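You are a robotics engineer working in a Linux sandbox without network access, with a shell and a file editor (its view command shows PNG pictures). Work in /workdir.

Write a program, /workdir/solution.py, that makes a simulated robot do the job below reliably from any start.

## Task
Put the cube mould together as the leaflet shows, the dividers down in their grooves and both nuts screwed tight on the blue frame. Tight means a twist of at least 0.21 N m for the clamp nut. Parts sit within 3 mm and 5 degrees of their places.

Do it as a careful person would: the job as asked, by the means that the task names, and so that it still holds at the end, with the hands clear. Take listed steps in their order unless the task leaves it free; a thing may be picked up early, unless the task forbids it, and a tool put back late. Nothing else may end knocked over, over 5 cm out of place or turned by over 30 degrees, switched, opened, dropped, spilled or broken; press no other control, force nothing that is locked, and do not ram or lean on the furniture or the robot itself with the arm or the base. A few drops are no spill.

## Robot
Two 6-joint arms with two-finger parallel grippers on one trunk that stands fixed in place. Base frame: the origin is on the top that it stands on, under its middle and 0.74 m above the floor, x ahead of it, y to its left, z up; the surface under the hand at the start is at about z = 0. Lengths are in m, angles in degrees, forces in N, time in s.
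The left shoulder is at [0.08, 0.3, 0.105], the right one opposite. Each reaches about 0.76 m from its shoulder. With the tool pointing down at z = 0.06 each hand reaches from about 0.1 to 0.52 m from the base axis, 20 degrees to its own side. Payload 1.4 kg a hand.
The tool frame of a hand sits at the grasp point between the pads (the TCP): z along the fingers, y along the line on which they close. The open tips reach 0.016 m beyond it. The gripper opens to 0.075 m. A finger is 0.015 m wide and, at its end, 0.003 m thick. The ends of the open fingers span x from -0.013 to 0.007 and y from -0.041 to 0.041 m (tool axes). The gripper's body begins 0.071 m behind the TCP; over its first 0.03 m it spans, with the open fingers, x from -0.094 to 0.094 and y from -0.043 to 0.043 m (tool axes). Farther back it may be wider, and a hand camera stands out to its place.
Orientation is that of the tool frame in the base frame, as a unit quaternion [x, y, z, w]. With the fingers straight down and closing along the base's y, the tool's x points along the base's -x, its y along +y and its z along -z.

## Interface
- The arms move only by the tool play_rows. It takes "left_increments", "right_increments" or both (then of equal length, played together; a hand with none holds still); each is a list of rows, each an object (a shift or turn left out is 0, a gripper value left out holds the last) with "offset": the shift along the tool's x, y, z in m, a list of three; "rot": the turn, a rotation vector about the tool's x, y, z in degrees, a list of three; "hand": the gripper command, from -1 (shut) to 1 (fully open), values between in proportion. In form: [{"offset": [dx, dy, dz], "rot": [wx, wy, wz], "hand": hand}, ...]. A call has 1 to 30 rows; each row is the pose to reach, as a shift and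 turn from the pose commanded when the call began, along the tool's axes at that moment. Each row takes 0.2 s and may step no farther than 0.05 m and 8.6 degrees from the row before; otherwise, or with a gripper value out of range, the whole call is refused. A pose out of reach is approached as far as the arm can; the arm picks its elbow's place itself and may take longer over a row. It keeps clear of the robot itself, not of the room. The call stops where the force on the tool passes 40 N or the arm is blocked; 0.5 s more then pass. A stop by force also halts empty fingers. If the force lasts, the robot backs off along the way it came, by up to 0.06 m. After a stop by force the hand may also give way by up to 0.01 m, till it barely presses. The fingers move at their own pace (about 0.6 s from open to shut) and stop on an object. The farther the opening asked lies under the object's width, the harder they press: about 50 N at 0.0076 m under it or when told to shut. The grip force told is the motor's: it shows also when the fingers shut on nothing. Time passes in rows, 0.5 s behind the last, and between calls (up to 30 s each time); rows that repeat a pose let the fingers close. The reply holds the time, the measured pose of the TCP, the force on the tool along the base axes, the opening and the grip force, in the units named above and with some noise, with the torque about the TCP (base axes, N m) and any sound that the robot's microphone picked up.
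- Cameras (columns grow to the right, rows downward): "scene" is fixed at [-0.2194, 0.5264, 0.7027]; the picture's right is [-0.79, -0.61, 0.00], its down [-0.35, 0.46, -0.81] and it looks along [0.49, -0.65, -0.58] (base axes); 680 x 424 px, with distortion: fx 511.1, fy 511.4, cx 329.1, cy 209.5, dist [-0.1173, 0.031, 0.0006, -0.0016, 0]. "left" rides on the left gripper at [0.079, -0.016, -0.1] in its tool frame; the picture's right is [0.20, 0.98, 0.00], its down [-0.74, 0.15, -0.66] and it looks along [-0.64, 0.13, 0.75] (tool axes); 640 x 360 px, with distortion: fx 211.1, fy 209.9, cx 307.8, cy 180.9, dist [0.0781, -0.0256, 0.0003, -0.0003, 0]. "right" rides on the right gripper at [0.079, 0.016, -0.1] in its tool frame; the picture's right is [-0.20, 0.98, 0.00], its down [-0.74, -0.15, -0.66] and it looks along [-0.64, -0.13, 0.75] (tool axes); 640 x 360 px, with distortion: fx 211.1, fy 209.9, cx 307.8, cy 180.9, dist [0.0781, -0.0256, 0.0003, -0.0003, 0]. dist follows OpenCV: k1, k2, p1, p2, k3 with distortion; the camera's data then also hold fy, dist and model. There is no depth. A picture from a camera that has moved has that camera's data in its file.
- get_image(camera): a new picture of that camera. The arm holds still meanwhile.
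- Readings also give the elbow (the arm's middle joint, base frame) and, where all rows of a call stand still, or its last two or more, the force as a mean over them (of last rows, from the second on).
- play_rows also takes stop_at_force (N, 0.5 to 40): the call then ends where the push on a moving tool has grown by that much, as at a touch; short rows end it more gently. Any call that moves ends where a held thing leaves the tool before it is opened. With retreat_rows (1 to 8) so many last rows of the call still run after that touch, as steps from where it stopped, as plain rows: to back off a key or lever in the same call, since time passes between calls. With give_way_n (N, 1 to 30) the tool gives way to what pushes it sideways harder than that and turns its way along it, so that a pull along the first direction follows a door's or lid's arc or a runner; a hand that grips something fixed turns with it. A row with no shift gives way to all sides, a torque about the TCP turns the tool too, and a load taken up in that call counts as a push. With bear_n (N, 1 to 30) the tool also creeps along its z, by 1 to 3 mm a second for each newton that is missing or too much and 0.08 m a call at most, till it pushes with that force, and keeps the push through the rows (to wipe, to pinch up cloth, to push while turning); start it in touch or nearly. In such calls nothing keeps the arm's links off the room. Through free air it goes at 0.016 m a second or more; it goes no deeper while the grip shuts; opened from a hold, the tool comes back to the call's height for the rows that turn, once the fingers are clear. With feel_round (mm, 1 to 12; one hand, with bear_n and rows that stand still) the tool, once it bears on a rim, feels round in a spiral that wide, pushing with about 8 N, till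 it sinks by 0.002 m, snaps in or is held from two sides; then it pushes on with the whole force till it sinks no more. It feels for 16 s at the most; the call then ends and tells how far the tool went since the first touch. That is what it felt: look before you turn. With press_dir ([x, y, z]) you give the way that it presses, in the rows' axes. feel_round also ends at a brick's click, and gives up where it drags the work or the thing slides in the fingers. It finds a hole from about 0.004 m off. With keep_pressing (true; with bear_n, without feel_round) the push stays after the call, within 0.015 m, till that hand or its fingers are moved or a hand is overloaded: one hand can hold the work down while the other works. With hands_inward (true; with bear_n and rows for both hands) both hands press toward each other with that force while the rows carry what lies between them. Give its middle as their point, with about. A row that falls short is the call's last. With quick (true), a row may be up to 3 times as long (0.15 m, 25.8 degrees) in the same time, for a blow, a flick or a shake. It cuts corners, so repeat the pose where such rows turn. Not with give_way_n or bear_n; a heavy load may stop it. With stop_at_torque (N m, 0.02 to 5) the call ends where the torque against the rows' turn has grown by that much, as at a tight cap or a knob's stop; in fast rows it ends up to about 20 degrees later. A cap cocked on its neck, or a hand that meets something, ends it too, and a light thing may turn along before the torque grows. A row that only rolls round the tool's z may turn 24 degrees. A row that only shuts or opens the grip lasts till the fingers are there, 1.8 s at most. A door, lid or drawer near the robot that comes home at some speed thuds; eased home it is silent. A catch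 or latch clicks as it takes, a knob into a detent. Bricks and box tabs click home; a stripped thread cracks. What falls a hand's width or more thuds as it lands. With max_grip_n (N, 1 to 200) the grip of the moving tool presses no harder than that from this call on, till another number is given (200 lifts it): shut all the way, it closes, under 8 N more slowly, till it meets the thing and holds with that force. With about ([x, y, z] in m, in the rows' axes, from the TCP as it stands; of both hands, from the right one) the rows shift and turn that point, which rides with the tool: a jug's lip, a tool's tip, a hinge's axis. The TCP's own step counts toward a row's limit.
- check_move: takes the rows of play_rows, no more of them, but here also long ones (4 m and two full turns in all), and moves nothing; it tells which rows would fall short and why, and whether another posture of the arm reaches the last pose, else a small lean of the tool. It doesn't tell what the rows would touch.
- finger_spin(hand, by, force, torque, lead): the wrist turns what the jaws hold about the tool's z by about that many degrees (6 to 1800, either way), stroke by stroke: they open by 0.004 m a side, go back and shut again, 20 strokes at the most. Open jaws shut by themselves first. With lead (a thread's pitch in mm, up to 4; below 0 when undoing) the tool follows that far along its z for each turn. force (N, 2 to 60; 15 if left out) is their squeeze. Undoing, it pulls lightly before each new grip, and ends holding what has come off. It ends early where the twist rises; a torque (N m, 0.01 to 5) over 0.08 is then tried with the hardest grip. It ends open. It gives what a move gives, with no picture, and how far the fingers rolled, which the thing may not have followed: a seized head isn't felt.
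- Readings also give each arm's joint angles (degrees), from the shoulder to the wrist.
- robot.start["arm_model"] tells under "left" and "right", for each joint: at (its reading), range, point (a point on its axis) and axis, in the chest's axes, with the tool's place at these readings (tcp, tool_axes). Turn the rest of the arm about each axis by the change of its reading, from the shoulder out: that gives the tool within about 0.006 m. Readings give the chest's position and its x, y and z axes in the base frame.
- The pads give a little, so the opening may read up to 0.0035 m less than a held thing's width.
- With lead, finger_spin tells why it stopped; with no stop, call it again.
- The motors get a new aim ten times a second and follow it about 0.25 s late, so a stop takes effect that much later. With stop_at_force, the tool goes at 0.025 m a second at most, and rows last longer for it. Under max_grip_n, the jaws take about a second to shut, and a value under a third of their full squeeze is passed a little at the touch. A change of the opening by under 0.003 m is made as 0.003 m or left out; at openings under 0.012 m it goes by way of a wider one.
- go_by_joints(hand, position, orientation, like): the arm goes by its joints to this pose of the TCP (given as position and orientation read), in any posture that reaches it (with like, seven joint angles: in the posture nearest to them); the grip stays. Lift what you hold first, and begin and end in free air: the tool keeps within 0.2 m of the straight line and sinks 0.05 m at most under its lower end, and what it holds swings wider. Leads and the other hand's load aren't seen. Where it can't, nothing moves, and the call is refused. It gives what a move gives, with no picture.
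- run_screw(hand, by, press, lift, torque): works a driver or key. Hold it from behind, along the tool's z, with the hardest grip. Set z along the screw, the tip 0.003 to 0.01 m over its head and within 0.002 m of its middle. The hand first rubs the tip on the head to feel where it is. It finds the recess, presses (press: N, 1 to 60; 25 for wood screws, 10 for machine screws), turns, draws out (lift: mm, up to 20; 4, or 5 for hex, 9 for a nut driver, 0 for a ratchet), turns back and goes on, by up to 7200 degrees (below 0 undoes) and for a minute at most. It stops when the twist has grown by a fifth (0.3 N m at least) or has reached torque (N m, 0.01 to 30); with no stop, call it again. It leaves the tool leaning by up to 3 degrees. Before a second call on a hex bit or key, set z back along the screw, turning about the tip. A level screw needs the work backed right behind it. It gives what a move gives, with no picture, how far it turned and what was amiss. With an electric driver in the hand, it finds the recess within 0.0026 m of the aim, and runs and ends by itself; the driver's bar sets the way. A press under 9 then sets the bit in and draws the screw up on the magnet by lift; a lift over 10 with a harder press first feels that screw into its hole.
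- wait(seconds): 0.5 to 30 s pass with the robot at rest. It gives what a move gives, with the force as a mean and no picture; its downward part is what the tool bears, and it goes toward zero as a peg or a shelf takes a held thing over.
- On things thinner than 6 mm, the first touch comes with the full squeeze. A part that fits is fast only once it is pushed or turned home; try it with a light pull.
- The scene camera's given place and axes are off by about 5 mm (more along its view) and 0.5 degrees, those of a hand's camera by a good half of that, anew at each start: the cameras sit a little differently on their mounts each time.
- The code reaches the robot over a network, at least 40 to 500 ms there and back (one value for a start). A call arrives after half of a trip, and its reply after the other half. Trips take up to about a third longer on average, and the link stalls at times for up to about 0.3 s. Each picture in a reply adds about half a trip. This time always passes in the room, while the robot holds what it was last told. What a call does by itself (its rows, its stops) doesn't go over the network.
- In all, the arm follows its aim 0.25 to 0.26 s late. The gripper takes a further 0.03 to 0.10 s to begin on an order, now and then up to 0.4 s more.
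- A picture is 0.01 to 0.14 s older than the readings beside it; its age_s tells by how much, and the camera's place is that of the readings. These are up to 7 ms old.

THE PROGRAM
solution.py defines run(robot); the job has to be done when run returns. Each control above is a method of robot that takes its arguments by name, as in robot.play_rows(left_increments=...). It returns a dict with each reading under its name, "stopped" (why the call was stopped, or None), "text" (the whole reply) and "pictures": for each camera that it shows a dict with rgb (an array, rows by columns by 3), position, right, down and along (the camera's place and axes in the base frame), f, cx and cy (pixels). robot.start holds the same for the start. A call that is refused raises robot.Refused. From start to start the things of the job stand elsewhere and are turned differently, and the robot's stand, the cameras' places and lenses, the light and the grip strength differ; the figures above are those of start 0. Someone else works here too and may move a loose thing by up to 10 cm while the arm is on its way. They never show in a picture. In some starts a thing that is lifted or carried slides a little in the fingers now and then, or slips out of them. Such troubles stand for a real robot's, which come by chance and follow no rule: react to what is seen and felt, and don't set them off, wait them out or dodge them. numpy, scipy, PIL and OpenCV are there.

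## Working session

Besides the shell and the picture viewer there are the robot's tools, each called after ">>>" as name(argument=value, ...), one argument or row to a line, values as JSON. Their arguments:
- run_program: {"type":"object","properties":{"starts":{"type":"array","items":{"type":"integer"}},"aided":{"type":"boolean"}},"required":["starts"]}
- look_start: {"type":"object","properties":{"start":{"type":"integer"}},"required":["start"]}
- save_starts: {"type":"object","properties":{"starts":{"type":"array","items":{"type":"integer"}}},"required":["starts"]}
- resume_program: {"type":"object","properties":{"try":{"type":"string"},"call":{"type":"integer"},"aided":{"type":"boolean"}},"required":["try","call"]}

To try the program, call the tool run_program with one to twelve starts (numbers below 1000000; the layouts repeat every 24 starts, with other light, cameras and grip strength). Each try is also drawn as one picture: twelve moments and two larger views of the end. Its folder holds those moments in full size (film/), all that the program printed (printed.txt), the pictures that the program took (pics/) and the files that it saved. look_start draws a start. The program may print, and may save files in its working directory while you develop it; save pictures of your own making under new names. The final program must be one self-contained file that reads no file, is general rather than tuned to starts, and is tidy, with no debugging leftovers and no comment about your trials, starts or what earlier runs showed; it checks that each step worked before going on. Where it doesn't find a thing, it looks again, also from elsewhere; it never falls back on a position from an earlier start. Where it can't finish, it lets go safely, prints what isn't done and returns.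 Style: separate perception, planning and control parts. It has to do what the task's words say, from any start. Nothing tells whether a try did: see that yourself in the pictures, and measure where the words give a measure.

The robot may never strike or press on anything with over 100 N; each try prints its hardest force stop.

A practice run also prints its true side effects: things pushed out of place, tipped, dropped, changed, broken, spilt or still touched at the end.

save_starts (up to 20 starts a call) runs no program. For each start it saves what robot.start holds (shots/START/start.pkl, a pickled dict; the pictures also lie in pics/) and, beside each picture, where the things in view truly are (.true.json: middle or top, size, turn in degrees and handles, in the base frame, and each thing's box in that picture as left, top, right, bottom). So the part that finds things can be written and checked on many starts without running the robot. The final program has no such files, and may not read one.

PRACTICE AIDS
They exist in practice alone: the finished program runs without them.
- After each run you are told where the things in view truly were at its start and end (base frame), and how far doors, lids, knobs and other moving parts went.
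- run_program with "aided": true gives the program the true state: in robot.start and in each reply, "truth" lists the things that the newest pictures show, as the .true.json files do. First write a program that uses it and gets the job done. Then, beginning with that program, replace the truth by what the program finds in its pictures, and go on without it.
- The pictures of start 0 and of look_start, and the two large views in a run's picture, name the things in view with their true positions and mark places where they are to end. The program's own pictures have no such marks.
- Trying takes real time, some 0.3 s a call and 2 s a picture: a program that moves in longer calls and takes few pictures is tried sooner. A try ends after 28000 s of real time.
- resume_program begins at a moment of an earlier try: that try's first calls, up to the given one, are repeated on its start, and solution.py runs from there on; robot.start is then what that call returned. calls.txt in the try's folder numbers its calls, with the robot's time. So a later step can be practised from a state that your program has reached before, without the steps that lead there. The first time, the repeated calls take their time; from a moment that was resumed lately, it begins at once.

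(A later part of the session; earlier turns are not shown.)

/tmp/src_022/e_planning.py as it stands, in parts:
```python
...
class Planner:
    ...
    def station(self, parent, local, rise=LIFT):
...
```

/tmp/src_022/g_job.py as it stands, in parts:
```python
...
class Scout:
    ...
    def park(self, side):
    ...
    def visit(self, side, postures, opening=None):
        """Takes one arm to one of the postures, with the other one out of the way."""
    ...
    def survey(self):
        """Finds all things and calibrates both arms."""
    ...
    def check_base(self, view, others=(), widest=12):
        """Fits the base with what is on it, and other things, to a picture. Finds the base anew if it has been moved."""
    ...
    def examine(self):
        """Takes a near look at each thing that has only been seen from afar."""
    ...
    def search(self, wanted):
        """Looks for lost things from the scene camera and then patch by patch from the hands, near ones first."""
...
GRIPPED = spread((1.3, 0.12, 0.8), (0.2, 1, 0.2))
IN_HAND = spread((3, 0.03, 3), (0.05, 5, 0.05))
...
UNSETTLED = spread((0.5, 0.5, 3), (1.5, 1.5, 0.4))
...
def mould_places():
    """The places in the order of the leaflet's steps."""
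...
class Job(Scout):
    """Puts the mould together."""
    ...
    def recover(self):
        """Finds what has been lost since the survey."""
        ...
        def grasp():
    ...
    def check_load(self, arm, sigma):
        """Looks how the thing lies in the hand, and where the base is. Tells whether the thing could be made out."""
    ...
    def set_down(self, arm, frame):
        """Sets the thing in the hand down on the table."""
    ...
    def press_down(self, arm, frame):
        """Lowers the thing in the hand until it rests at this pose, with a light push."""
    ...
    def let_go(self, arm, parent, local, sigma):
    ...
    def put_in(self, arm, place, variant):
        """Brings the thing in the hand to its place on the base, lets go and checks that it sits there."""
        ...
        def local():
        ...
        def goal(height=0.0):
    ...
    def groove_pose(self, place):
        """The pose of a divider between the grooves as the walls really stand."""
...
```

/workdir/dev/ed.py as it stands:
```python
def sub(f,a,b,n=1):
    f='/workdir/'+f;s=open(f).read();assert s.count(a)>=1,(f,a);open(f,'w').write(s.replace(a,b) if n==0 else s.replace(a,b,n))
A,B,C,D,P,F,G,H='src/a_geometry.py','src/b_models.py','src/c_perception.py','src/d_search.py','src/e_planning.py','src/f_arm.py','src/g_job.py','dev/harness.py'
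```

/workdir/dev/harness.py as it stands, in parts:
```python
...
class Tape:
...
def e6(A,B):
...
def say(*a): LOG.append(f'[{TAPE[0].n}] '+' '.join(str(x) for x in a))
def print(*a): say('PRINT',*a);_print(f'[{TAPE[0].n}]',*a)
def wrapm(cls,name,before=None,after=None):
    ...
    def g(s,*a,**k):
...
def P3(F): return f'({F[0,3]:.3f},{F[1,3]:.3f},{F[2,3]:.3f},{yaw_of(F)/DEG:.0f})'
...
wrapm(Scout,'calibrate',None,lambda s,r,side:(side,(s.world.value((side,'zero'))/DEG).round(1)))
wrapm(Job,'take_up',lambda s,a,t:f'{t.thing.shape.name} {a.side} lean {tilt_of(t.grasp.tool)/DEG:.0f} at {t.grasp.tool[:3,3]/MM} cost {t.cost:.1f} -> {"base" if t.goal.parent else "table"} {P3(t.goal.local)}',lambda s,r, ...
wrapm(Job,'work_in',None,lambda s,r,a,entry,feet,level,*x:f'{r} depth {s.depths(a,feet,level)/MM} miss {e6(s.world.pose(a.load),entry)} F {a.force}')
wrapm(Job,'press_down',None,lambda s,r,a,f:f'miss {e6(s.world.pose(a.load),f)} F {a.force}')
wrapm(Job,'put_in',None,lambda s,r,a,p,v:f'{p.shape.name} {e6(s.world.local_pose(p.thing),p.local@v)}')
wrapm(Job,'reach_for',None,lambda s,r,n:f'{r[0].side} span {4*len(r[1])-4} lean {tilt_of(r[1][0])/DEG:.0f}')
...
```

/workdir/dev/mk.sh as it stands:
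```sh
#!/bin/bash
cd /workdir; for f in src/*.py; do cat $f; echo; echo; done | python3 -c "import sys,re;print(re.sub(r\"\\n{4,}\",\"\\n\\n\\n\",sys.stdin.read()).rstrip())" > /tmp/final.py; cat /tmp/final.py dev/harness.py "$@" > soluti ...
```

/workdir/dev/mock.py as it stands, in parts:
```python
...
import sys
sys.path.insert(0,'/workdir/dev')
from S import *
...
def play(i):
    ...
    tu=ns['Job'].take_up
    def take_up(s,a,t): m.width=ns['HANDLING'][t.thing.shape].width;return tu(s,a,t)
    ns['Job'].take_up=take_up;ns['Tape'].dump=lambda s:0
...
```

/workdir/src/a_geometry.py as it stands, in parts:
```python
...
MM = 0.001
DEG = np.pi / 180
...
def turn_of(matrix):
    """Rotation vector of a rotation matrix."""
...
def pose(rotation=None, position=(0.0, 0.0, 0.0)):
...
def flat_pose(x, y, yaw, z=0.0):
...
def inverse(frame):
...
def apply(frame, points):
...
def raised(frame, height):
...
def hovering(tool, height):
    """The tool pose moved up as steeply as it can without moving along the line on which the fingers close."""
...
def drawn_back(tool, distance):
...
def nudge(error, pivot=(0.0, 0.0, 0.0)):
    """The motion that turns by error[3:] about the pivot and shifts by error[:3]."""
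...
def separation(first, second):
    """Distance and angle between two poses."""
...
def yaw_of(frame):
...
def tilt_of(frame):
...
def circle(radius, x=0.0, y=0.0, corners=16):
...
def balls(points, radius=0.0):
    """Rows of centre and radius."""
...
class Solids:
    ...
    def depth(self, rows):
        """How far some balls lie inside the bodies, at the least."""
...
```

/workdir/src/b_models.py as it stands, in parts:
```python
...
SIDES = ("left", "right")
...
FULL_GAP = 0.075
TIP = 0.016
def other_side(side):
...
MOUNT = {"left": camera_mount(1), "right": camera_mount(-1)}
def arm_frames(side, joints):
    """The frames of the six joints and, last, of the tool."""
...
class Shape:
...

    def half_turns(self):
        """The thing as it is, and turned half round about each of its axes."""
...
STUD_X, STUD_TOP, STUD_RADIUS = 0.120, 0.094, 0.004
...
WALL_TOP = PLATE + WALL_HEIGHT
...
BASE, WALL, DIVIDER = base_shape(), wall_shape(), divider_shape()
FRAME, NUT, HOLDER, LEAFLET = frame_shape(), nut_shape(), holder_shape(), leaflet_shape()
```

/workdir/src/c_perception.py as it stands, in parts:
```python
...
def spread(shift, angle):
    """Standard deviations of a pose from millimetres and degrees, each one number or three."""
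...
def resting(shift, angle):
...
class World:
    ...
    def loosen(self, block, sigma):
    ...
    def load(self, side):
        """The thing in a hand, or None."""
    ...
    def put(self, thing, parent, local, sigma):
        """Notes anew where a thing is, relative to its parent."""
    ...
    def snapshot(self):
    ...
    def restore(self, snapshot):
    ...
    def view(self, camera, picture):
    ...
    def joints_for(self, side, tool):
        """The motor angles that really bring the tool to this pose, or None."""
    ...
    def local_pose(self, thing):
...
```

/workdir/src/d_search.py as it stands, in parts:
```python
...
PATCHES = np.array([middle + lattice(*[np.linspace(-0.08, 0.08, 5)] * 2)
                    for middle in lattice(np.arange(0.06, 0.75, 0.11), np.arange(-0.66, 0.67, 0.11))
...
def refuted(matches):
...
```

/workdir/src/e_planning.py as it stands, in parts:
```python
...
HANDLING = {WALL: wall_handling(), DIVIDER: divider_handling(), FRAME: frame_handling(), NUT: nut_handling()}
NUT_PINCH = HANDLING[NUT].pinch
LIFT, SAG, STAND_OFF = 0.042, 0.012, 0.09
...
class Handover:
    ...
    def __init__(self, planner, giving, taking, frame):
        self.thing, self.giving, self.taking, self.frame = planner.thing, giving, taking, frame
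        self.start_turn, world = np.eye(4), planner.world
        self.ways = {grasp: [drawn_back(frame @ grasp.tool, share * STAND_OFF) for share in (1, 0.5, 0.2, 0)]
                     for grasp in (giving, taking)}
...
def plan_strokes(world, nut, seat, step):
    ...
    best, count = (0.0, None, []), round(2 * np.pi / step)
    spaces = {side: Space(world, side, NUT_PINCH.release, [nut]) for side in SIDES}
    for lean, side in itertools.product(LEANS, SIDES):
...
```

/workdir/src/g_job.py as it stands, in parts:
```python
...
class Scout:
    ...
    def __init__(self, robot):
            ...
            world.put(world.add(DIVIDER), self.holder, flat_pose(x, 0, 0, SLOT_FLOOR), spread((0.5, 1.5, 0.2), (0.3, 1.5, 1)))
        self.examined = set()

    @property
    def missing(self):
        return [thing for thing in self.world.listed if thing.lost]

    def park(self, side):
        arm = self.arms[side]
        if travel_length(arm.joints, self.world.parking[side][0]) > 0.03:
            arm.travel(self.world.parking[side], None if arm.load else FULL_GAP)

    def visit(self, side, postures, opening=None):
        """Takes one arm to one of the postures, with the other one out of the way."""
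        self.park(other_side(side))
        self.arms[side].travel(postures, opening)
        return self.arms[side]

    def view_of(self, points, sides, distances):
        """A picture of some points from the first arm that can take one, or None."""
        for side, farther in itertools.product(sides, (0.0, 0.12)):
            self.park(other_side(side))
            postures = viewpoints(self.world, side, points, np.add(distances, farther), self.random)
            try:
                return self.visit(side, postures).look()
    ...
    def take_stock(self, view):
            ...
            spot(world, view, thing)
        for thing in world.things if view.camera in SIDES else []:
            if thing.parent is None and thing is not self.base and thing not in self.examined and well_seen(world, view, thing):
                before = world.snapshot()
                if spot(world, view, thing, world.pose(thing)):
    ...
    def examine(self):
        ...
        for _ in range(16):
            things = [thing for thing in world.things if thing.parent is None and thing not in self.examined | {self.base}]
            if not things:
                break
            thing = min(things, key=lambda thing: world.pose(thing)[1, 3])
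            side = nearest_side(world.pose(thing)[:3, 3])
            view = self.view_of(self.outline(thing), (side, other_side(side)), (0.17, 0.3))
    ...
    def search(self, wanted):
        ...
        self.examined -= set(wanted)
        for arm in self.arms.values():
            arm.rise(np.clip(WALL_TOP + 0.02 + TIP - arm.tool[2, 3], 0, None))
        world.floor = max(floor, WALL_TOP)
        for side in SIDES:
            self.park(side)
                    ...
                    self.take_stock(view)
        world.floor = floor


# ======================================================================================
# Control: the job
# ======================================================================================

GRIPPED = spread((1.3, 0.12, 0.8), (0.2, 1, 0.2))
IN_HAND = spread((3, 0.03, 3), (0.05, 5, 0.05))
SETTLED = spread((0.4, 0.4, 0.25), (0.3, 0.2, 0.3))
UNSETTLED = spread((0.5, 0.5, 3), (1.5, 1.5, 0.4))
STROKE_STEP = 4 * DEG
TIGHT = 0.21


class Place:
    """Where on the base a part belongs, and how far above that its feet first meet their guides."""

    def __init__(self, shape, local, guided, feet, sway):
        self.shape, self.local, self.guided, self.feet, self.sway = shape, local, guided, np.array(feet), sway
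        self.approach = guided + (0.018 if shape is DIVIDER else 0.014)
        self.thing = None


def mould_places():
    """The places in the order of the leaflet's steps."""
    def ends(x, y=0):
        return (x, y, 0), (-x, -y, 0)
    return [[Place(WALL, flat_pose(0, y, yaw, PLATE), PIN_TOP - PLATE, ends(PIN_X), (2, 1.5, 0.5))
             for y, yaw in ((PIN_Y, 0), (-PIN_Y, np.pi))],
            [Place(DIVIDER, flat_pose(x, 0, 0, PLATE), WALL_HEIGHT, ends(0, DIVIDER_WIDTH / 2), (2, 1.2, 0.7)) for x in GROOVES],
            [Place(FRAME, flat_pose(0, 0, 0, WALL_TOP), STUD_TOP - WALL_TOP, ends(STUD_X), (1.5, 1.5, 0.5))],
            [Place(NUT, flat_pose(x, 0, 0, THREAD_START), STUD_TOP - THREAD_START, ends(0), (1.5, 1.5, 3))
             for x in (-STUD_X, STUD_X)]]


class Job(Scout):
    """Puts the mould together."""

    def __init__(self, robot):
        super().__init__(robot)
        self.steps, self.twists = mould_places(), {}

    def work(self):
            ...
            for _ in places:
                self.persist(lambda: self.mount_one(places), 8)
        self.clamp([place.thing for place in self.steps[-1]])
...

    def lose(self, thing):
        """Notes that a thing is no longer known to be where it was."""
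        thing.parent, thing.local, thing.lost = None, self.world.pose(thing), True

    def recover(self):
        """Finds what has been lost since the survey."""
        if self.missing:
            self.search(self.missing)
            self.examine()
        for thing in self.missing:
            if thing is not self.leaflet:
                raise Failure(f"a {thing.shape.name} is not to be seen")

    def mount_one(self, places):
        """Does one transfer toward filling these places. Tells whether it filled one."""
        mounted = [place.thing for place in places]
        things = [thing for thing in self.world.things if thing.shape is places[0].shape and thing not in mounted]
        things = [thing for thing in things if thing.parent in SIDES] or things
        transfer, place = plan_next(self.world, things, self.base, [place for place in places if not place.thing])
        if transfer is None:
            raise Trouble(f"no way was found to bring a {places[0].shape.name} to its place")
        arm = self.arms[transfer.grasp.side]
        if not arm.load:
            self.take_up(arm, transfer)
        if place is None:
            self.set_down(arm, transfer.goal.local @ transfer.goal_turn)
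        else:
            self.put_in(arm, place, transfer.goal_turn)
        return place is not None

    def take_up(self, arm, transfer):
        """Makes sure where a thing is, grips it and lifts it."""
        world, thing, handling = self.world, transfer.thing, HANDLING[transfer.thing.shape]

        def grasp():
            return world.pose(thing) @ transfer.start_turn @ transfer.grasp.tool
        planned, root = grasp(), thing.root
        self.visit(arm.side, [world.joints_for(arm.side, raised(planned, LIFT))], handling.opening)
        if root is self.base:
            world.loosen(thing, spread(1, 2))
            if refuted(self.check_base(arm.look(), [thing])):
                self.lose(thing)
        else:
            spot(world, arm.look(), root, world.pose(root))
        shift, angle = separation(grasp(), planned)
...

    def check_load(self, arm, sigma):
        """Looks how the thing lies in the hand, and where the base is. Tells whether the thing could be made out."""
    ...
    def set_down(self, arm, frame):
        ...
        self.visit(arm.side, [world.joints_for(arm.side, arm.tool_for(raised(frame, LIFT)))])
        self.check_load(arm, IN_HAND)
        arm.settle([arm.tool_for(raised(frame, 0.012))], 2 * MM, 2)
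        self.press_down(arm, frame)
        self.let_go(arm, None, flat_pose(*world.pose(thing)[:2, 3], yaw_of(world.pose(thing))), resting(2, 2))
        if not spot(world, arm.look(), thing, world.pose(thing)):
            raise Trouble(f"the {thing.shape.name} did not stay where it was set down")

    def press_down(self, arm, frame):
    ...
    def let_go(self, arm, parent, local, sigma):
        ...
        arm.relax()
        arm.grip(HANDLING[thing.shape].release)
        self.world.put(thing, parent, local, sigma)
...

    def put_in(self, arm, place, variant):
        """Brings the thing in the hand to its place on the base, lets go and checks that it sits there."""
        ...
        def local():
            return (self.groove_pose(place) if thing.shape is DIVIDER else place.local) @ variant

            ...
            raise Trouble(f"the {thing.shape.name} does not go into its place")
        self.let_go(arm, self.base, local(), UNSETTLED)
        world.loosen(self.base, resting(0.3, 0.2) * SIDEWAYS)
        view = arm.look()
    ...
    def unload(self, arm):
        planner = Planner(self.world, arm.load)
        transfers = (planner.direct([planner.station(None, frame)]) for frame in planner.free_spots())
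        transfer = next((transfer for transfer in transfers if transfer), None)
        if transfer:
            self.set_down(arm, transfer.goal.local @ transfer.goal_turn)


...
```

```bash
cd /workdir; cat > /tmp/e1.py <<'EOF'
import sys;sys.path.insert(0,'/workdir/dev')
from ed import *
sub(G,'''        self.examined = set()

    @property
    def missing(self):
        return [thing for thing in self.world.listed if thing.lost]
''','''        self.examined = set()

    @property
    def missing(self):
        """The lost things that should still stand on the table."""
        return [thing for thing in self.world.listed if thing.lost and not thing.fallen]

    @property
    def unexamined(self):
        """The things that stand on the table and have not been seen from near."""
        return [thing for thing in self.world.things
                if thing.parent is None and not thing.fallen and thing not in self.examined | {self.base}]

    def lose(self, thing):
        """Notes that a thing may have fallen, somewhere near its last pose."""
        thing.parent, thing.local, thing.lost, thing.fallen = None, self.world.pose(thing), True, True

    def keep_above(self, floor):
        """Takes the hands above a level, and keeps them there on their ways."""
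        for arm in self.arms.values():
            arm.rise(max(floor + 0.02 + TIP - arm.tool[2, 3], 0))
        self.world.floor = max(self.world.floor, floor)
''')
sub(G,'''        for thing in world.things if view.camera in SIDES else []:
            if thing.parent is None and thing is not self.base and thing not in self.examined and well_seen(world, view, thing):
''','''        for thing in self.unexamined if view.camera in SIDES else []:
            if well_seen(world, view, thing):
''')
sub(G,'''            things = [thing for thing in world.things if thing.parent is None and thing not in self.examined | {self.base}]
            if not things:
                break
            thing = min(things, key=lambda thing: world.pose(thing)[1, 3])
''','''            if not self.unexamined:
                break
            thing = min(self.unexamined, key=lambda thing: world.pose(thing)[1, 3])
''')
sub(G,'''        for arm in self.arms.values():
            arm.rise(np.clip(WALL_TOP + 0.02 + TIP - arm.tool[2, 3], 0, None))
        world.floor = max(floor, WALL_TOP)
''','''        self.keep_above(WALL_TOP)
''')
sub(G,'''        world.floor = floor

''','''        world.floor = floor

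    def retrieve(self, thing):
        """Looks for a thing that may lie in any way: round its last place, and then farther and farther off."""
        world, shape, tried = self.world, thing.shape, []
        self.keep_above(STUD_TOP)
        last = shape.ground_point(thing.local)
        places = [np.r_[patch.mean(0), 0] for patch in PATCHES if world.table.depth(balls(np.c_[patch, 0 * patch[:, 0]])) > -0.03]
        for place in [last] + sorted(places, key=lambda place: np.linalg.norm(place - last)):
            if all(np.linalg.norm(place - other) > 0.15 for other in tried):
                tried.append(place)
                frame = self.look_round(thing, place)
                if frame is not None and np.linalg.norm(shape.ground_point(frame) - place) > 0.08:
                    frame = self.look_round(thing, shape.ground_point(frame))
                if frame is not None:
                    return self.note_lie(thing, frame)
        raise Failure(f"a {shape.name} is not to be seen")

    def look_round(self, thing, place):
        """The pose of a fallen thing near a place, from three unlike views, or None."""
        world, side, sights = self.world, nearest_side(place), []

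        def novelty(joints):
            eye = arm_frames(side, joints)[-1] @ MOUNT[side]
            return min((separation(eye, sight.eye)[0] for sight in sights), default=0)
        self.park(other_side(side))
        points = place + np.c_[circle(thing.shape.solids.radius + 0.05), np.zeros(16)]
        postures = list(itertools.islice(itertools.chain.from_iterable(
            viewpoints(world, side, points, distances, self.random) for distances in ((0.2, 0.32), (0.32, 0.5))), 30))
        with contextlib.suppress(NoRoute):
            for _ in range(3):
                arm = self.visit(side, sorted(postures, key=novelty, reverse=True), None if world.load(side) else FULL_GAP)
                sights.append(Sight(world, arm.look(), thing, place))
        return find_fallen(world, sights) if len(sights) > 1 else None

    def note_lie(self, thing, frame):
        """Notes the pose of a thing that fell. Unless it is a divider, it may have come to stand firmly on the table."""
        frame = max((frame @ variant for variant in HANDLING[thing.shape].turns), key=lambda frame: frame[2, 2])
        thing.fallen = thing.shape is DIVIDER or frame[2, 2] < np.cos(8 * DEG) or frame[2, 3] > 5 * MM
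        if thing.fallen:
            self.world.put(thing, None, frame, spread(1.5, 2))
        else:
            self.world.put(thing, None, flat_pose(*frame[:2, 3], yaw_of(frame)), resting(3, 3))
            self.examined.discard(thing)

''')
sub(B,'''    def half_turns(self):''','''    def ground_point(self, frame):
        """The point of the table under the middle of the thing at this pose."""
        return apply(frame, self.solids.centre) * (1, 1, 0)

    def half_turns(self):''')
sub(G,'''self.steps, self.twists = mould_places(), {}''','''self.steps, self.twists, self.unconfirmed = mould_places(), {}, {}''')
sub(G,'''self.mount_one(places), 8)''','''self.mount_one(places), 14)''')
sub(G,'HANDLING[NUT].','NUT_PINCH.',0)
s=open('/workdir/'+G).read()
a=s.index('    def lose(self, thing):\n        """Notes that a thing is no longer known');b=s.index('    def check_load(self')
s=s[:a]+'''    def recover(self):
        """Finds what has been lost since the survey."""
        self.search([thing for thing in self.missing if thing is not self.leaflet])
        for thing in self.world.listed:
            if thing.lost and thing.shape in HANDLING:
                self.retrieve(thing)
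            elif thing.lost and thing is not self.leaflet:
                raise Failure(f"the {thing.shape.name} is not to be seen")
        self.examine()
        if any(thing is not self.leaflet for thing in self.missing):
            raise Trouble("a thing was found and then missed again")

    def mount_one(self, places):
        """Does one transfer toward filling these places. Tells whether it filled one."""
        world, shape, mounted = self.world, places[0].shape, [place.thing for place in places]
        things = [thing for thing in world.things if thing.shape is shape and thing not in mounted]
        things = [thing for thing in things if thing.parent in SIDES] or [thing for thing in things if thing.fallen][:1] or things
        transfer, place = plan_next(world, things, self.base, [place for place in places if not place.thing])
        handover = not transfer and shape is WALL and plan_handover(world, things[0])
        if handover:
            self.hand_over(handover)
        elif not transfer:
            if things[0].fallen and things[0].parent is None:
                self.lose(things[0])
            raise Trouble(f"no way was found to bring a {shape.name} to its place")
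        elif place:
            self.put_in(self.hold(transfer), place)
        else:
            self.set_down(self.hold(transfer), transfer.goal.local)
        return place is not None

    def hold(self, transfer):
        """Has an arm hold the thing of a transfer, with the thing's frame chosen as the goal has it."""
        thing = transfer.thing
        if thing.parent not in SIDES:
            self.take_up(thing, transfer.grasp, transfer.start_turn)
        thing.local = thing.local @ inverse(transfer.goal_turn)
        return self.arms[thing.parent]

    def take_up(self, thing, grasp, variant):
        """Makes sure where a thing is, grips it and lifts it."""
        world, root = self.world, thing.root

        def tool():
            return world.pose(thing) @ variant @ grasp.tool
        planned = tool()
        arm = self.visit(grasp.side, [world.joints_for(grasp.side, hovering(planned, LIFT))], grasp.pinch.opening)
        self.confirm(thing, arm.look())
        shift, angle = separation(tool(), planned)
        if root.lost or thing.lost or shift > 0.008 or angle > 5 * DEG:
            raise Trouble(f"the {root.shape.name} is not where it was")
        arm.settle([hovering(tool(), LIFT - 0.006)], 2 * MM, 1)
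        arm.trace([hovering(tool(), 0.004)])
        if arm.tool[2, 3] > tool()[2, 3] + 0.012:
            if thing.fallen:
                self.lose(thing)
            raise Trouble(f"the fingers do not get round the {thing.shape.name}")
        arm.settle([raised(tool(), -1.5 * MM * thing.fallen)], 1.5 * MM, 2)
        if not self.close_on(arm, thing, grasp, tool()):
            self.lose(thing)
            raise Trouble(f"the {thing.shape.name} was not gripped")
        arm.sag = np.zeros(6)
        lifted = raised(arm.tool, LIFT)
        arm.trace([lifted])
        arm.allow_for_miss(lifted)
        arm.trace([lifted])

    def confirm(self, thing, view):
        """Corrects the pose of a thing by the picture of the hand that hovers over it, or notes it as lost.

        A thing that was missed in this way before, and then found at the same place, is taken to be there.
        """
        world, root, before, was = self.world, thing.root, self.world.snapshot(), self.world.pose(thing.root)
        if root is self.base:
            world.loosen(thing, spread(1, 2))
            if refuted(self.check_base(view, [thing])):
                self.lose(thing)
            return
        if not thing.fallen:
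            spot(world, view, root, was)
        elif mean_sign([Sight(world, view, thing, thing.shape.ground_point(was))], was) < -0.2:
            self.lose(thing)
        if root.lost:
            place = root.shape.ground_point(was)
            if np.linalg.norm(place - self.unconfirmed.get(root, np.inf)) < 0.008:
                world.restore(before)
            self.unconfirmed[root] = place

    def close_on(self, arm, thing, grasp, tool):
        """Shuts a hand that is meant to be at this tool pose. Tells whether it now holds the thing."""
        arm.grip(0)
        if abs(arm.gap - grasp.pinch.width) > (4 if thing.fallen else 2.5) * MM:
            arm.grip(grasp.pinch.opening)
            return False
        miss = inverse(tool) @ arm.tool
        sliding = np.r_[miss[:3, 3], turn_of(miss)] * (1, 0, 1, 0, 1, 0)
        self.world.put(thing, arm.side, inverse(grasp.tool @ nudge(sliding)), GRIPPED).pinch = grasp.pinch
        return True

    def hand_over(self, handover):
        """Passes a thing from one hand to the other in the air."""
        world, thing, taking = self.world, handover.thing, handover.taking
        giver, taker = self.arms[handover.giving.side], self.arms[taking.side]

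        def tool():
            return world.pose(thing) @ taking.tool
        if not giver.load:
            self.take_up(thing, handover.giving, np.eye(4))
        self.visit(giver.side, [world.joints_for(giver.side, giver.tool_for(handover.frame))])
        giver.settle([giver.tool_for(handover.frame)], 2 * MM, 2)
        taker.travel([world.joints_for(taker.side, drawn_back(tool(), STAND_OFF))], taking.pinch.opening)
        for share in (1, 0.5):
            taker.settle([drawn_back(tool(), share * STAND_OFF)], 2 * MM, 1)
            fit_load(world, taker.look(), thing, IN_HAND)
        taker.settle([tool()], 1.5 * MM, 2)
        taken = self.close_on(taker, thing, taking, tool())
        if taken:
            taker.sag[:3], held = giver.sag[:3], taker.tool
            taker.trace([held])
            giver.relax()
            giver.grip(handover.giving.pinch.release)
        free = giver if taken else taker
        free.trace([drawn_back(free.tool, share * STAND_OFF) for share in (0.5, 0.9)])
        if not taken:
            raise Trouble(f"the {thing.shape.name} was not taken over")

'''+s[b:]
open('/workdir/'+G,'w').write(s)
sub(G,'''        self.check_load(arm, IN_HAND)
        arm.settle([arm.tool_for(raised(frame, 0.012))], 2 * MM, 2)
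        self.press_down(arm, frame)
        self.let_go(arm, None, flat_pose(*world.pose(thing)[:2, 3], yaw_of(world.pose(thing))), resting(2, 2))
        if not spot(world, arm.look(), thing, world.pose(thing)):
            raise Trouble(f"the {thing.shape.name} did not stay where it was set down")
''','''        if not thing.fallen:
            self.check_load(arm, IN_HAND)
        arm.settle([arm.tool_for(raised(frame, 0.012))], 1.2 * MM, 3)
        self.press_down(arm, frame)
        self.let_go(arm, None, frame, resting(3, 3))
        if thing.fallen or thing.shape is DIVIDER:
            self.lose(thing)
        elif not spot(world, arm.look(), thing, frame):
            raise Trouble(f"the {thing.shape.name} did not stay where it was set down")
''')
sub(G,'''arm.grip(HANDLING[thing.shape].release)''','''arm.grip(thing.pinch.release)''')
sub(G,'''def put_in(self, arm, place, variant):''','''def put_in(self, arm, place):''')
sub(G,'''            return (self.groove_pose(place) if thing.shape is DIVIDER else place.local) @ variant''','''            return self.groove_pose(place) if thing.shape is DIVIDER else place.local''')
sub(G,'''        self.let_go(arm, self.base, local(), UNSETTLED)
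''','''        thing.fallen = False
        self.let_go(arm, self.base, local(), UNSETTLED)
''')
sub(G,'''        planner = Planner(self.world, arm.load)
        transfers = (planner.direct([planner.station(None, frame)]) for frame in planner.free_spots())
        transfer = next((transfer for transfer in transfers if transfer), None)
        if transfer:
            self.set_down(arm, transfer.goal.local @ transfer.goal_turn)
''','''        """Sets the thing in the hand down on a free spot, upright unless it has fallen."""
        planner = Planner(self.world, arm.load)
        lies = [(0, 0)] + [(90, 0), (-90, 0), (0, 90), (180, 0)] * arm.load.fallen
        frames = (frame for lie in lies for frame in itertools.islice(planner.free_spots(lie), 300))
        transfer = next(filter(None, (planner.direct([Station(planner, None, frame)]) for frame in frames)), None)
        if transfer:
            self.set_down(self.hold(transfer), transfer.goal.local)
''')
sub(P,'''        self.start_turn, world = np.eye(4), planner.world
''','''        world = planner.world
''')
sub(H,'''wrapm(Job,'take_up',lambda s,a,t:f'{t.thing.shape.name} {a.side} lean {tilt_of(t.grasp.tool)/DEG:.0f} at {t.grasp.tool[:3,3]/MM} cost {t.cost:.1f} -> {"base" if t.goal.parent else "table"} {P3(t.goal.local)}',lambda s,r,a,t:f'gap {a.gap} sag {a.sag[:3]/MM} F {a.force} M {a.moment}')''',
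'''wrapm(Job,'hold',lambda s,t:f'{t.thing.shape.name} {t.grasp.side} cost {t.cost:.1f} -> {"base" if t.goal.parent else "table"} {P3(t.goal.local)} up {t.goal.local[2,:3].round(0)}')
wrapm(Job,'take_up',lambda s,t,g,v:f'{t.shape.name} {g.side} lean {tilt_of(s.world.pose(t)@v@g.tool)/DEG:.0f} at {g.tool[:3,3]/MM} width {g.pinch.width/MM:.0f} fallen {t.fallen}',lambda s,r,t,g,v:(lambda a:f'gap {a.gap} sag {a.sag[:3]/MM} F {a.force} M {a.moment}')(s.arms[g.side]))
wrapm(Job,'close_on',None,lambda s,r,a,t,g,tool:f'{r} gap {a.gap} miss {e6(a.tool,tool)}')
wrapm(Job,'hand_over',lambda s,h:f'{h.giving.side} cost {h.cost:.1f} {P3(h.frame)}',lambda s,r,h:'done')
wrapm(Scout,'look_round',None,lambda s,r,t,p:f'{t.shape.name} at {p[:2]} '+('none' if r is None else f'{(apply(r,t.shape.solids.centre)/MM).round(0)} up {r[2,:3]} '+str([(np.array(u["centre"])*1000).round(0).tolist()+[u.get("tilt")] for u in TAPE[0].truth or [] if np.linalg.norm(u["centre"]-apply(r,t.shape.solids.centre))<0.025])))
_ms=mean_sign
def mean_sign(S,F):
    r=_ms(S,F);say('  sign',len(S),round(r,2));return r''')
sub(H,'''lambda s,r,a,p,v:f'{p.shape.name} {e6(s.world.local_pose(p.thing),p.local@v)}')''','''lambda s,r,a,p:f'{p.shape.name} {e6(s.world.local_pose(p.thing),p.local)}')''')
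sub('dev/mock.py','''    def take_up(s,a,t): m.width=ns['HANDLING'][t.thing.shape].width;return tu(s,a,t)''','''    def take_up(s,t,g,v): m.width=g.pinch.width;return tu(s,t,g,v)''')
EOF
python3 /tmp/e1.py && dev/mk.sh && export OMP_NUM_THREADS=1 && (time python3 dev/mock.py 0 1 2 > /tmp/m0.txt 2>&1 & python3 dev/mock.py 3 4 5 > /tmp/m1.txt 2>&1; wait); cat /tmp/m0.txt /tmp/m1.txt
```

```text
0: [519] The mould is assembled.
   rows 3906 [519] cpu 24
1: [524] The mould is assembled.
   rows 3914 [524] cpu 22
2: [533] The mould is assembled.
   rows 3990 [533] cpu 33
3: [553] The mould is assembled.
   rows 4013 [553] cpu 22
4: [516] The mould is assembled.
   rows 4005 [516] cpu 28
5: [523] The mould is assembled.
   rows 3878 [523] cpu 24
real	1m20.301s
user	1m19.241s
sys	0m0.318s
```

```bash
cd /workdir; cat > dev/inj.py <<'EOF'
INJ=dict(rng=None,left={},armed=None)
_play=Arm.play
def play(s,aims,opening=None,**o):
    if INJ['armed']=='way' and s.load and len(aims)>5 and opening is None and separation(aims[0],aims[-1])[0]>0.07 or INJ['armed']=='lift' and s.load and opening is None:
        k=int(len(aims)*INJ['rng'].uniform(0.1,0.75))+1 if INJ['armed']=='way' else len(aims)
        INJ['armed']=None;t=s.load;_play(s,aims[:k]);print('INJECT',t.shape.name,P3(s.world.pose(t)))
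        _play(s,[aims[k-1]]*2,t.pinch.width+0.012);_play(s,[s.aim]*4,0)
        return
    return _play(s,aims,opening,**o)
Arm.play=play
_tu=Job.take_up
def tu(s,t,g,v):
    if not t.fallen and INJ['left'].get(t.shape.name,0)>0 and INJ['rng'].random()<(0.6 if t.shape is not FRAME else 1):
        INJ['left'][t.shape.name]-=1;INJ['armed']=INJ['rng'].choice(['lift','way'],p=[.3,.7])
    try: return _tu(s,t,g,v)
    except Trouble:
        INJ['armed']=None;raise
Job.take_up=tu
Job.clamp=lambda s,n:0
def _run(robot,f=_run):
    INJ['rng']=np.random.default_rng(int(robot.start['pictures']['scene']['rgb'].sum())%100000)
    INJ['left']=dict(wall=1,divider=1,frame=int(INJ['rng'].random()<.6),nut=1)
    f(robot)
EOF
dev/mk.sh dev/inj.py; cat /tmp/l.sh; cat /tmp/v.py
```

```text
#!/bin/bash
d=$(ls -d /workdir/runs/${RUN:-*}_start$1 | tail -1)
awk -F'[][]' -v a=$2 -v b=$3 '$2>=a && $2<=b' $d/log.txt | sed -E 's/check_base/cb/;s/divider/d/g;s/wall/w/g;s/ (d|w|nut|base|frame):0\/0//g;s/ +/ /g;s/\[ /[/g' | cut -c1-${W:-170}
import sys;sys.path.insert(0,'/workdir/dev')
from rp import *
st=int(sys.argv[1]);K=[int(a) for a in sys.argv[4:]];k=float(sys.argv[2]);crop=eval(sys.argv[3])
ns,job,fits,L=rp(st,max(K),keep=K,run=os.environ.get('RUN','*'))
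ims=[lab(draw(*fits[n][0],k,crop),n) if n in fits else lab(tim(L,n),n) for n in K]
mont(ims,'/workdir/pics/m.png',2 if len(K)>1 else 1)
```

>>> run_program(
  starts=[93,98,120,121,122,123],
  aided=true,
)

```text
start 93: the program ran to its end; ended at 302 s after 133 calls; force stops 0; side effects: none; picture: runs/024_start93/film.png
truly, at the start (base frame, m): mould base middle [0.288, -0.202, 0.047], turned -10.0 degrees; grooved wall middle [0.27, 0.242, 0.025], turned 80.0 degrees; grooved wall middle [0.117, 0.008, 0.025], turned -105.0 degrees; mould divider middle [0.235, -0.35, 0.035], turned -85.0 degrees; mould divider middle [0.238, -0.393, 0.035], turned -85.0 degrees; mould divider middle [0.242, -0.437, 0.035], turned -85.0 degrees; mould divider middle [0.245, -0.481, 0.035], turned -85.0 degrees; filling frame middle [0.447, -0.478, 0.006], turned 177.0 degrees; clamp nut middle [0.13, 0.238, 0.008], turned -20.0 degrees; clamp nut middle [0.4, 0.241, 0.008], turned 22.0 degrees; divider holder middle [0.24, -0.415, 0.011], turned -85.0 degrees
truly, at the end (base frame, m): mould base middle [0.288, -0.202, 0.047], turned -10.0 degrees; grooved wall middle [0.27, 0.242, 0.025], turned 80.0 degrees; grooved wall middle [0.353, -0.13, 0.035], turned -78.0 degrees; mould divider middle [0.235, -0.35, 0.035], turned -85.0 degrees; mould divider middle [0.238, -0.393, 0.035], turned -85.0 degrees; mould divider middle [0.242, -0.437, 0.035], turned -85.0 degrees; mould divider middle [0.245, -0.481, 0.035], turned -85.0 degrees; filling frame middle [0.447, -0.478, 0.006], turned 177.0 degrees; clamp nut middle [0.13, 0.238, 0.008], turned -20.0 degrees; clamp nut middle [0.4, 0.241, 0.008], turned 22.0 degrees; divider holder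 middle [0.24, -0.415, 0.011], turned -85.0 degrees; leaflet middle [0.575, -0.14, 0.133], turned -91.0 degrees
[122] INJECT wall (0.353,-0.132,0.121,-69)
[124] Trouble: the wall is no longer in the hand
[133]         ~~~~~~~~~~~~~~^^^^^^^^
  File "solution.py", line 2229, in mount_one
    transfer, place = plan_next(world, things, self.base, [place for place in places if not place.thing])
                      ~~~~~~~~~^^^^^^^^^^^^^^^^^^^^^^^^^^^^^^^^^^^^^^^^^^^^^^^^^^^^^^^^^^^^^^^^^^^^^^^^^^
  File "solution.py", line 1644, in plan_next
    planners = [Planner(world, thing) for thing in things]
                ~~~~~~~^^^^^^^^^^^^^^
  File "solution.py", line 1587, in __init__
    self.grasps = self.handling.grasps + self.handling.rescues * thing.fallen
                                         ~~~~~~~~~~~~~~~~~~~~~~^~~~~~~~~~~~~~
TypeError: can't multiply sequence by non-int of type 'numpy.bool'

start 98: the program ran to its end; ended at 176 s after 72 calls; force stops 0; side effects: none; picture: runs/024_start98/film.png
truly, at the start (base frame, m): mould base middle [0.395, 0.221, 0.047], turned 22.0 degrees; grooved wall middle [0.707, 0.228, 0.025], turned 153.0 degrees; grooved wall middle [0.495, 0.543, 0.025], turned -175.0 degrees; mould divider middle [0.219, 0.097, 0.035], turned -132.0 degrees; mould divider middle [0.19, 0.064, 0.035], turned -132.0 degrees; mould divider middle [0.16, 0.031, 0.035], turned -132.0 degrees; mould divider middle [0.131, -0.001, 0.035], turned -132.0 degrees; filling frame middle [0.202, -0.123, 0.006], turned -135.0 degrees; clamp nut middle [0.33, 0.384, 0.008], turned 43.0 degrees; clamp nut middle [0.586, 0.324, 0.008], turned 46.0 degrees; leaflet middle [0.535, -0.027, 0.133], turned -138.0 degrees; divider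 holder middle [0.175, 0.048, 0.011], turned -132.0 degrees
truly, at the end (base frame, m): mould base middle [0.395, 0.221, 0.047], turned 22.0 degrees; grooved wall middle [0.707, 0.228, 0.025], turned 153.0 degrees; grooved wall middle [0.445, 0.336, 0.034], turned -119.0 degrees; mould divider middle [0.219, 0.097, 0.035], turned -132.0 degrees; mould divider middle [0.19, 0.064, 0.035], turned -132.0 degrees; mould divider middle [0.16, 0.031, 0.035], turned -132.0 degrees; mould divider middle [0.131, -0.001, 0.035], turned -132.0 degrees; filling frame middle [0.202, -0.123, 0.006], turned -135.0 degrees; clamp nut middle [0.33, 0.384, 0.008], turned 43.0 degrees; clamp nut middle [0.586, 0.324, 0.008], turned 46.0 degrees
[60] INJECT wall (0.459,0.337,0.098,-121)
[62] Trouble: the wall is no longer in the hand
[72]         ~~~~~~~~~~~~~~^^^^^^^^
  File "solution.py", line 2229, in mount_one
    transfer, place = plan_next(world, things, self.base, [place for place in places if not place.thing])
                      ~~~~~~~~~^^^^^^^^^^^^^^^^^^^^^^^^^^^^^^^^^^^^^^^^^^^^^^^^^^^^^^^^^^^^^^^^^^^^^^^^^^
  File "solution.py", line 1644, in plan_next
    planners = [Planner(world, thing) for thing in things]
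                ~~~~~~~^^^^^^^^^^^^^^
  File "solution.py", line 1587, in __init__
    self.grasps = self.handling.grasps + self.handling.rescues * thing.fallen
                                         ~~~~~~~~~~~~~~~~~~~~~~^~~~~~~~~~~~~~
TypeError: can't multiply sequence by non-int of type 'numpy.bool'

start 120: the program ran to its end; ended at 144 s after 60 calls; force stops 0; side effects: none; picture: runs/024_start120/film.png
truly, at the start (base frame, m): mould base middle [0.215, -0.244, 0.047], turned -106.0 degrees; grooved wall middle [0.313, 0.184, 0.025], turned 15.0 degrees; grooved wall middle [0.232, 0.069, 0.025], turned -7.0 degrees; mould divider middle [0.281, -0.502, 0.035], turned -126.0 degrees; mould divider middle [0.255, -0.537, 0.035], turned -126.0 degrees; mould divider middle [0.23, -0.573, 0.035], turned -126.0 degrees; mould divider middle [0.204, -0.608, 0.035], turned -126.0 degrees; filling frame middle [0.415, -0.386, 0.006], turned -100.0 degrees; clamp nut middle [0.405, 0.025, 0.008], turned -39.0 degrees; clamp nut middle [0.4, -0.168, 0.008], turned 137.0 degrees; leaflet middle [0.598, -0.259, 0.133], turned -91.0 degrees; divider holder middle [0.242, -0.555, 0.011], turned -126.0 degrees
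truly, at the end (base frame, m): mould base middle [0.215, -0.244, 0.047], turned -106.0 degrees; grooved wall middle [0.313, 0.184, 0.025], turned 15.0 degrees; grooved wall middle [0.229, 0.064, 0.025], turned -7.0 degrees; mould divider middle [0.281, -0.502, 0.035], turned -126.0 degrees; mould divider middle [0.255, -0.537, 0.035], turned -126.0 degrees; mould divider middle [0.23, -0.573, 0.035], turned -126.0 degrees; mould divider middle [0.204, -0.608, 0.035], turned -126.0 degrees; filling frame middle [0.415, -0.386, 0.006], turned -100.0 degrees; clamp nut middle [0.405, 0.025, 0.008], turned -39.0 degrees; clamp nut middle [0.4, -0.168, 0.008], turned 137.0 degrees; divider holder middle [0.242, -0.555, 0.011], turned -126.0 degrees
[46] INJECT wall (0.223,0.064,0.028,-7)
[48] Trouble: the wall is no longer in the hand
[60]         ~~~~~~~~~~~~~~^^^^^^^^
  File "solution.py", line 2229, in mount_one
    transfer, place = plan_next(world, things, self.base, [place for place in places if not place.thing])
                      ~~~~~~~~~^^^^^^^^^^^^^^^^^^^^^^^^^^^^^^^^^^^^^^^^^^^^^^^^^^^^^^^^^^^^^^^^^^^^^^^^^^
  File "solution.py", line 1644, in plan_next
    planners = [Planner(world, thing) for thing in things]
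                ~~~~~~~^^^^^^^^^^^^^^
  File "solution.py", line 1587, in __init__
    self.grasps = self.handling.grasps + self.handling.rescues * thing.fallen
                                         ~~~~~~~~~~~~~~~~~~~~~~^~~~~~~~~~~~~~
TypeError: can't multiply sequence by non-int of type 'numpy.bool'

start 121: the program ran to its end; ended at 133 s after 61 calls; force stops 0; side effects: none; picture: runs/024_start121/film.png
truly, at the start (base frame, m): mould base middle [0.333, -0.265, 0.047], turned 133.0 degrees; grooved wall middle [0.503, 0.125, 0.025], turned -15.0 degrees; grooved wall middle [0.138, 0.014, 0.025], turned -99.0 degrees; mould divider middle [0.178, -0.46, 0.035], turned -67.0 degrees; mould divider middle [0.195, -0.5, 0.035], turned -67.0 degrees; mould divider middle [0.213, -0.541, 0.035], turned -67.0 degrees; mould divider middle [0.23, -0.581, 0.035], turned -67.0 degrees; filling frame middle [0.377, -0.597, 0.006], turned -72.0 degrees; clamp nut middle [0.451, -0.045, 0.008], turned -11.0 degrees; clamp nut middle [0.341, -0.022, 0.008], turned 24.0 degrees; leaflet middle [0.604, -0.25, 0.133], turned -90.0 degrees; divider holder middle [0.204, -0.52, 0.011], turned -67.0 degrees
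truly, at the end (base frame, m): mould base middle [0.333, -0.265, 0.047], turned 133.0 degrees; grooved wall middle [0.503, 0.125, 0.025], turned -15.0 degrees; grooved wall middle [0.26, -0.091, 0.024], turned -69.0 degrees; mould divider middle [0.178, -0.46, 0.035], turned -67.0 degrees; mould divider middle [0.195, -0.5, 0.035], turned -67.0 degrees; mould divider middle [0.213, -0.541, 0.035], turned -67.0 degrees; mould divider middle [0.23, -0.581, 0.035], turned -67.0 degrees; filling frame middle [0.377, -0.597, 0.006], turned -72.0 degrees; clamp nut middle [0.451, -0.045, 0.008], turned -11.0 degrees; clamp nut middle [0.341, -0.022, 0.008], turned 24.0 degrees; divider holder middle [0.204, -0.52, 0.011], turned -67.0 degrees; leaflet middle [0.604, -0.25, 0.133], turned -90.0 degrees
[50] INJECT wall (0.230,-0.123,0.122,-78)
[52] Trouble: the wall is no longer in the hand
[61]         ~~~~~~~~~~~~~~^^^^^^^^
  File "solution.py", line 2229, in mount_one
    transfer, place = plan_next(world, things, self.base, [place for place in places if not place.thing])
                      ~~~~~~~~~^^^^^^^^^^^^^^^^^^^^^^^^^^^^^^^^^^^^^^^^^^^^^^^^^^^^^^^^^^^^^^^^^^^^^^^^^^
  File "solution.py", line 1644, in plan_next
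    planners = [Planner(world, thing) for thing in things]
                ~~~~~~~^^^^^^^^^^^^^^
  File "solution.py", line 1587, in __init__
    self.grasps = self.handling.grasps + self.handling.rescues * thing.fallen
                                         ~~~~~~~~~~~~~~~~~~~~~~^~~~~~~~~~~~~~
TypeError: can't multiply sequence by non-int of type 'numpy.bool'

start 122: the program ran to its end; ended at 166 s after 67 calls; force stops 0; side effects: none; picture: runs/024_start122/film.png
truly, at the start (base frame, m): mould base middle [0.395, 0.221, 0.047], turned 22.0 degrees; grooved wall middle [0.707, 0.228, 0.025], turned 153.0 degrees; grooved wall middle [0.495, 0.543, 0.025], turned -175.0 degrees; mould divider middle [0.219, 0.097, 0.035], turned -132.0 degrees; mould divider middle [0.19, 0.064, 0.035], turned -132.0 degrees; mould divider middle [0.16, 0.031, 0.035], turned -132.0 degrees; mould divider middle [0.131, -0.001, 0.035], turned -132.0 degrees; filling frame middle [0.202, -0.123, 0.006], turned -135.0 degrees; clamp nut middle [0.33, 0.384, 0.008], turned 43.0 degrees; clamp nut middle [0.586, 0.324, 0.008], turned 46.0 degrees; leaflet middle [0.535, -0.027, 0.133], turned -138.0 degrees; divider holder middle [0.175, 0.048, 0.011], turned -132.0 degrees
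truly, at the end (base frame, m): mould base middle [0.395, 0.221, 0.047], turned 22.0 degrees; grooved wall middle [0.707, 0.228, 0.025], turned 153.0 degrees; grooved wall middle [0.47, 0.337, 0.017], turned -133.0 degrees; mould divider middle [0.219, 0.097, 0.035], turned -132.0 degrees; mould divider middle [0.19, 0.064, 0.035], turned -132.0 degrees; mould divider middle [0.16, 0.031, 0.035], turned -132.0 degrees; mould divider middle [0.131, -0.001, 0.035], turned -132.0 degrees; filling frame middle [0.202, -0.123, 0.006], turned -135.0 degrees; clamp nut middle [0.33, 0.384, 0.008], turned 43.0 degrees; clamp nut middle [0.586, 0.324, 0.008], turned 46.0 degrees
[55] INJECT wall (0.460,0.356,0.085,-130)
[57] Trouble: the wall is no longer in the hand
[67]         ~~~~~~~~~~~~~~^^^^^^^^
  File "solution.py", line 2229, in mount_one
    transfer, place = plan_next(world, things, self.base, [place for place in places if not place.thing])
                      ~~~~~~~~~^^^^^^^^^^^^^^^^^^^^^^^^^^^^^^^^^^^^^^^^^^^^^^^^^^^^^^^^^^^^^^^^^^^^^^^^^^
  File "solution.py", line 1644, in plan_next
    planners = [Planner(world, thing) for thing in things]
                ~~~~~~~^^^^^^^^^^^^^^
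  File "solution.py", line 1587, in __init__
    self.grasps = self.handling.grasps + self.handling.rescues * thing.fallen
                                         ~~~~~~~~~~~~~~~~~~~~~~^~~~~~~~~~~~~~
TypeError: can't multiply sequence by non-int of type 'numpy.bool'

start 123: the program ran to its end; ended at 226 s after 89 calls; force stops 0; side effects: none; picture: runs/024_start123/film.png
truly, at the start (base frame, m): mould base middle [0.274, -0.324, 0.047], turned 8.0 degrees; grooved wall middle [0.444, 0.089, 0.025], turned -39.0 degrees; grooved wall middle [0.145, 0.009, 0.025], turned -70.0 degrees; mould divider middle [0.18, -0.465, 0.035], turned -66.0 degrees; mould divider middle [0.197, -0.505, 0.035], turned -66.0 degrees; mould divider middle [0.215, -0.546, 0.035], turned -66.0 degrees; mould divider middle [0.233, -0.586, 0.035], turned -66.0 degrees; filling frame middle [0.528, -0.602, 0.006], turned -39.0 degrees; clamp nut middle [0.38, -0.145, 0.008], turned -175.0 degrees; clamp nut middle [0.386, -0.196, 0.008], turned 111.0 degrees; leaflet middle [0.604, -0.253, 0.133], turned -88.0 degrees; divider holder middle [0.206, -0.525, 0.011], turned -66.0 degrees
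truly, at the end (base frame, m): mould base middle [0.274, -0.324, 0.047], turned 8.0 degrees; grooved wall middle [0.444, 0.089, 0.025], turned -39.0 degrees; grooved wall middle [0.239, -0.285, 0.037], turned -96.0 degrees; mould divider middle [0.18, -0.465, 0.035], turned -66.0 degrees; mould divider middle [0.197, -0.505, 0.035], turned -66.0 degrees; mould divider middle [0.215, -0.546, 0.035], turned -66.0 degrees; mould divider middle [0.233, -0.586, 0.035], turned -66.0 degrees; filling frame middle [0.528, -0.602, 0.006], turned -39.0 degrees; clamp nut middle [0.38, -0.145, 0.008], turned -175.0 degrees; clamp nut middle [0.386, -0.196, 0.008], turned 111.0 degrees; leaflet middle [0.604, -0.253, 0.133], turned -88.0 degrees; divider holder middle [0.206, -0.525, 0.011], turned -66.0 degrees
[78] INJECT wall (0.232,-0.289,0.101,-91)
[80] Trouble: the wall is no longer in the hand
[89]         ~~~~~~~~~~~~~~^^^^^^^^
  File "solution.py", line 2229, in mount_one
    transfer, place = plan_next(world, things, self.base, [place for place in places if not place.thing])
                      ~~~~~~~~~^^^^^^^^^^^^^^^^^^^^^^^^^^^^^^^^^^^^^^^^^^^^^^^^^^^^^^^^^^^^^^^^^^^^^^^^^^
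  File "solution.py", line 1644, in plan_next
    planners = [Planner(world, thing) for thing in things]
                ~~~~~~~^^^^^^^^^^^^^^
  File "solution.py", line 1587, in __init__
    self.grasps = self.handling.grasps + self.handling.rescues * thing.fallen
                                         ~~~~~~~~~~~~~~~~~~~~~~^~~~~~~~~~~~~~
TypeError: can't multiply sequence by non-int of type 'numpy.bool'
```

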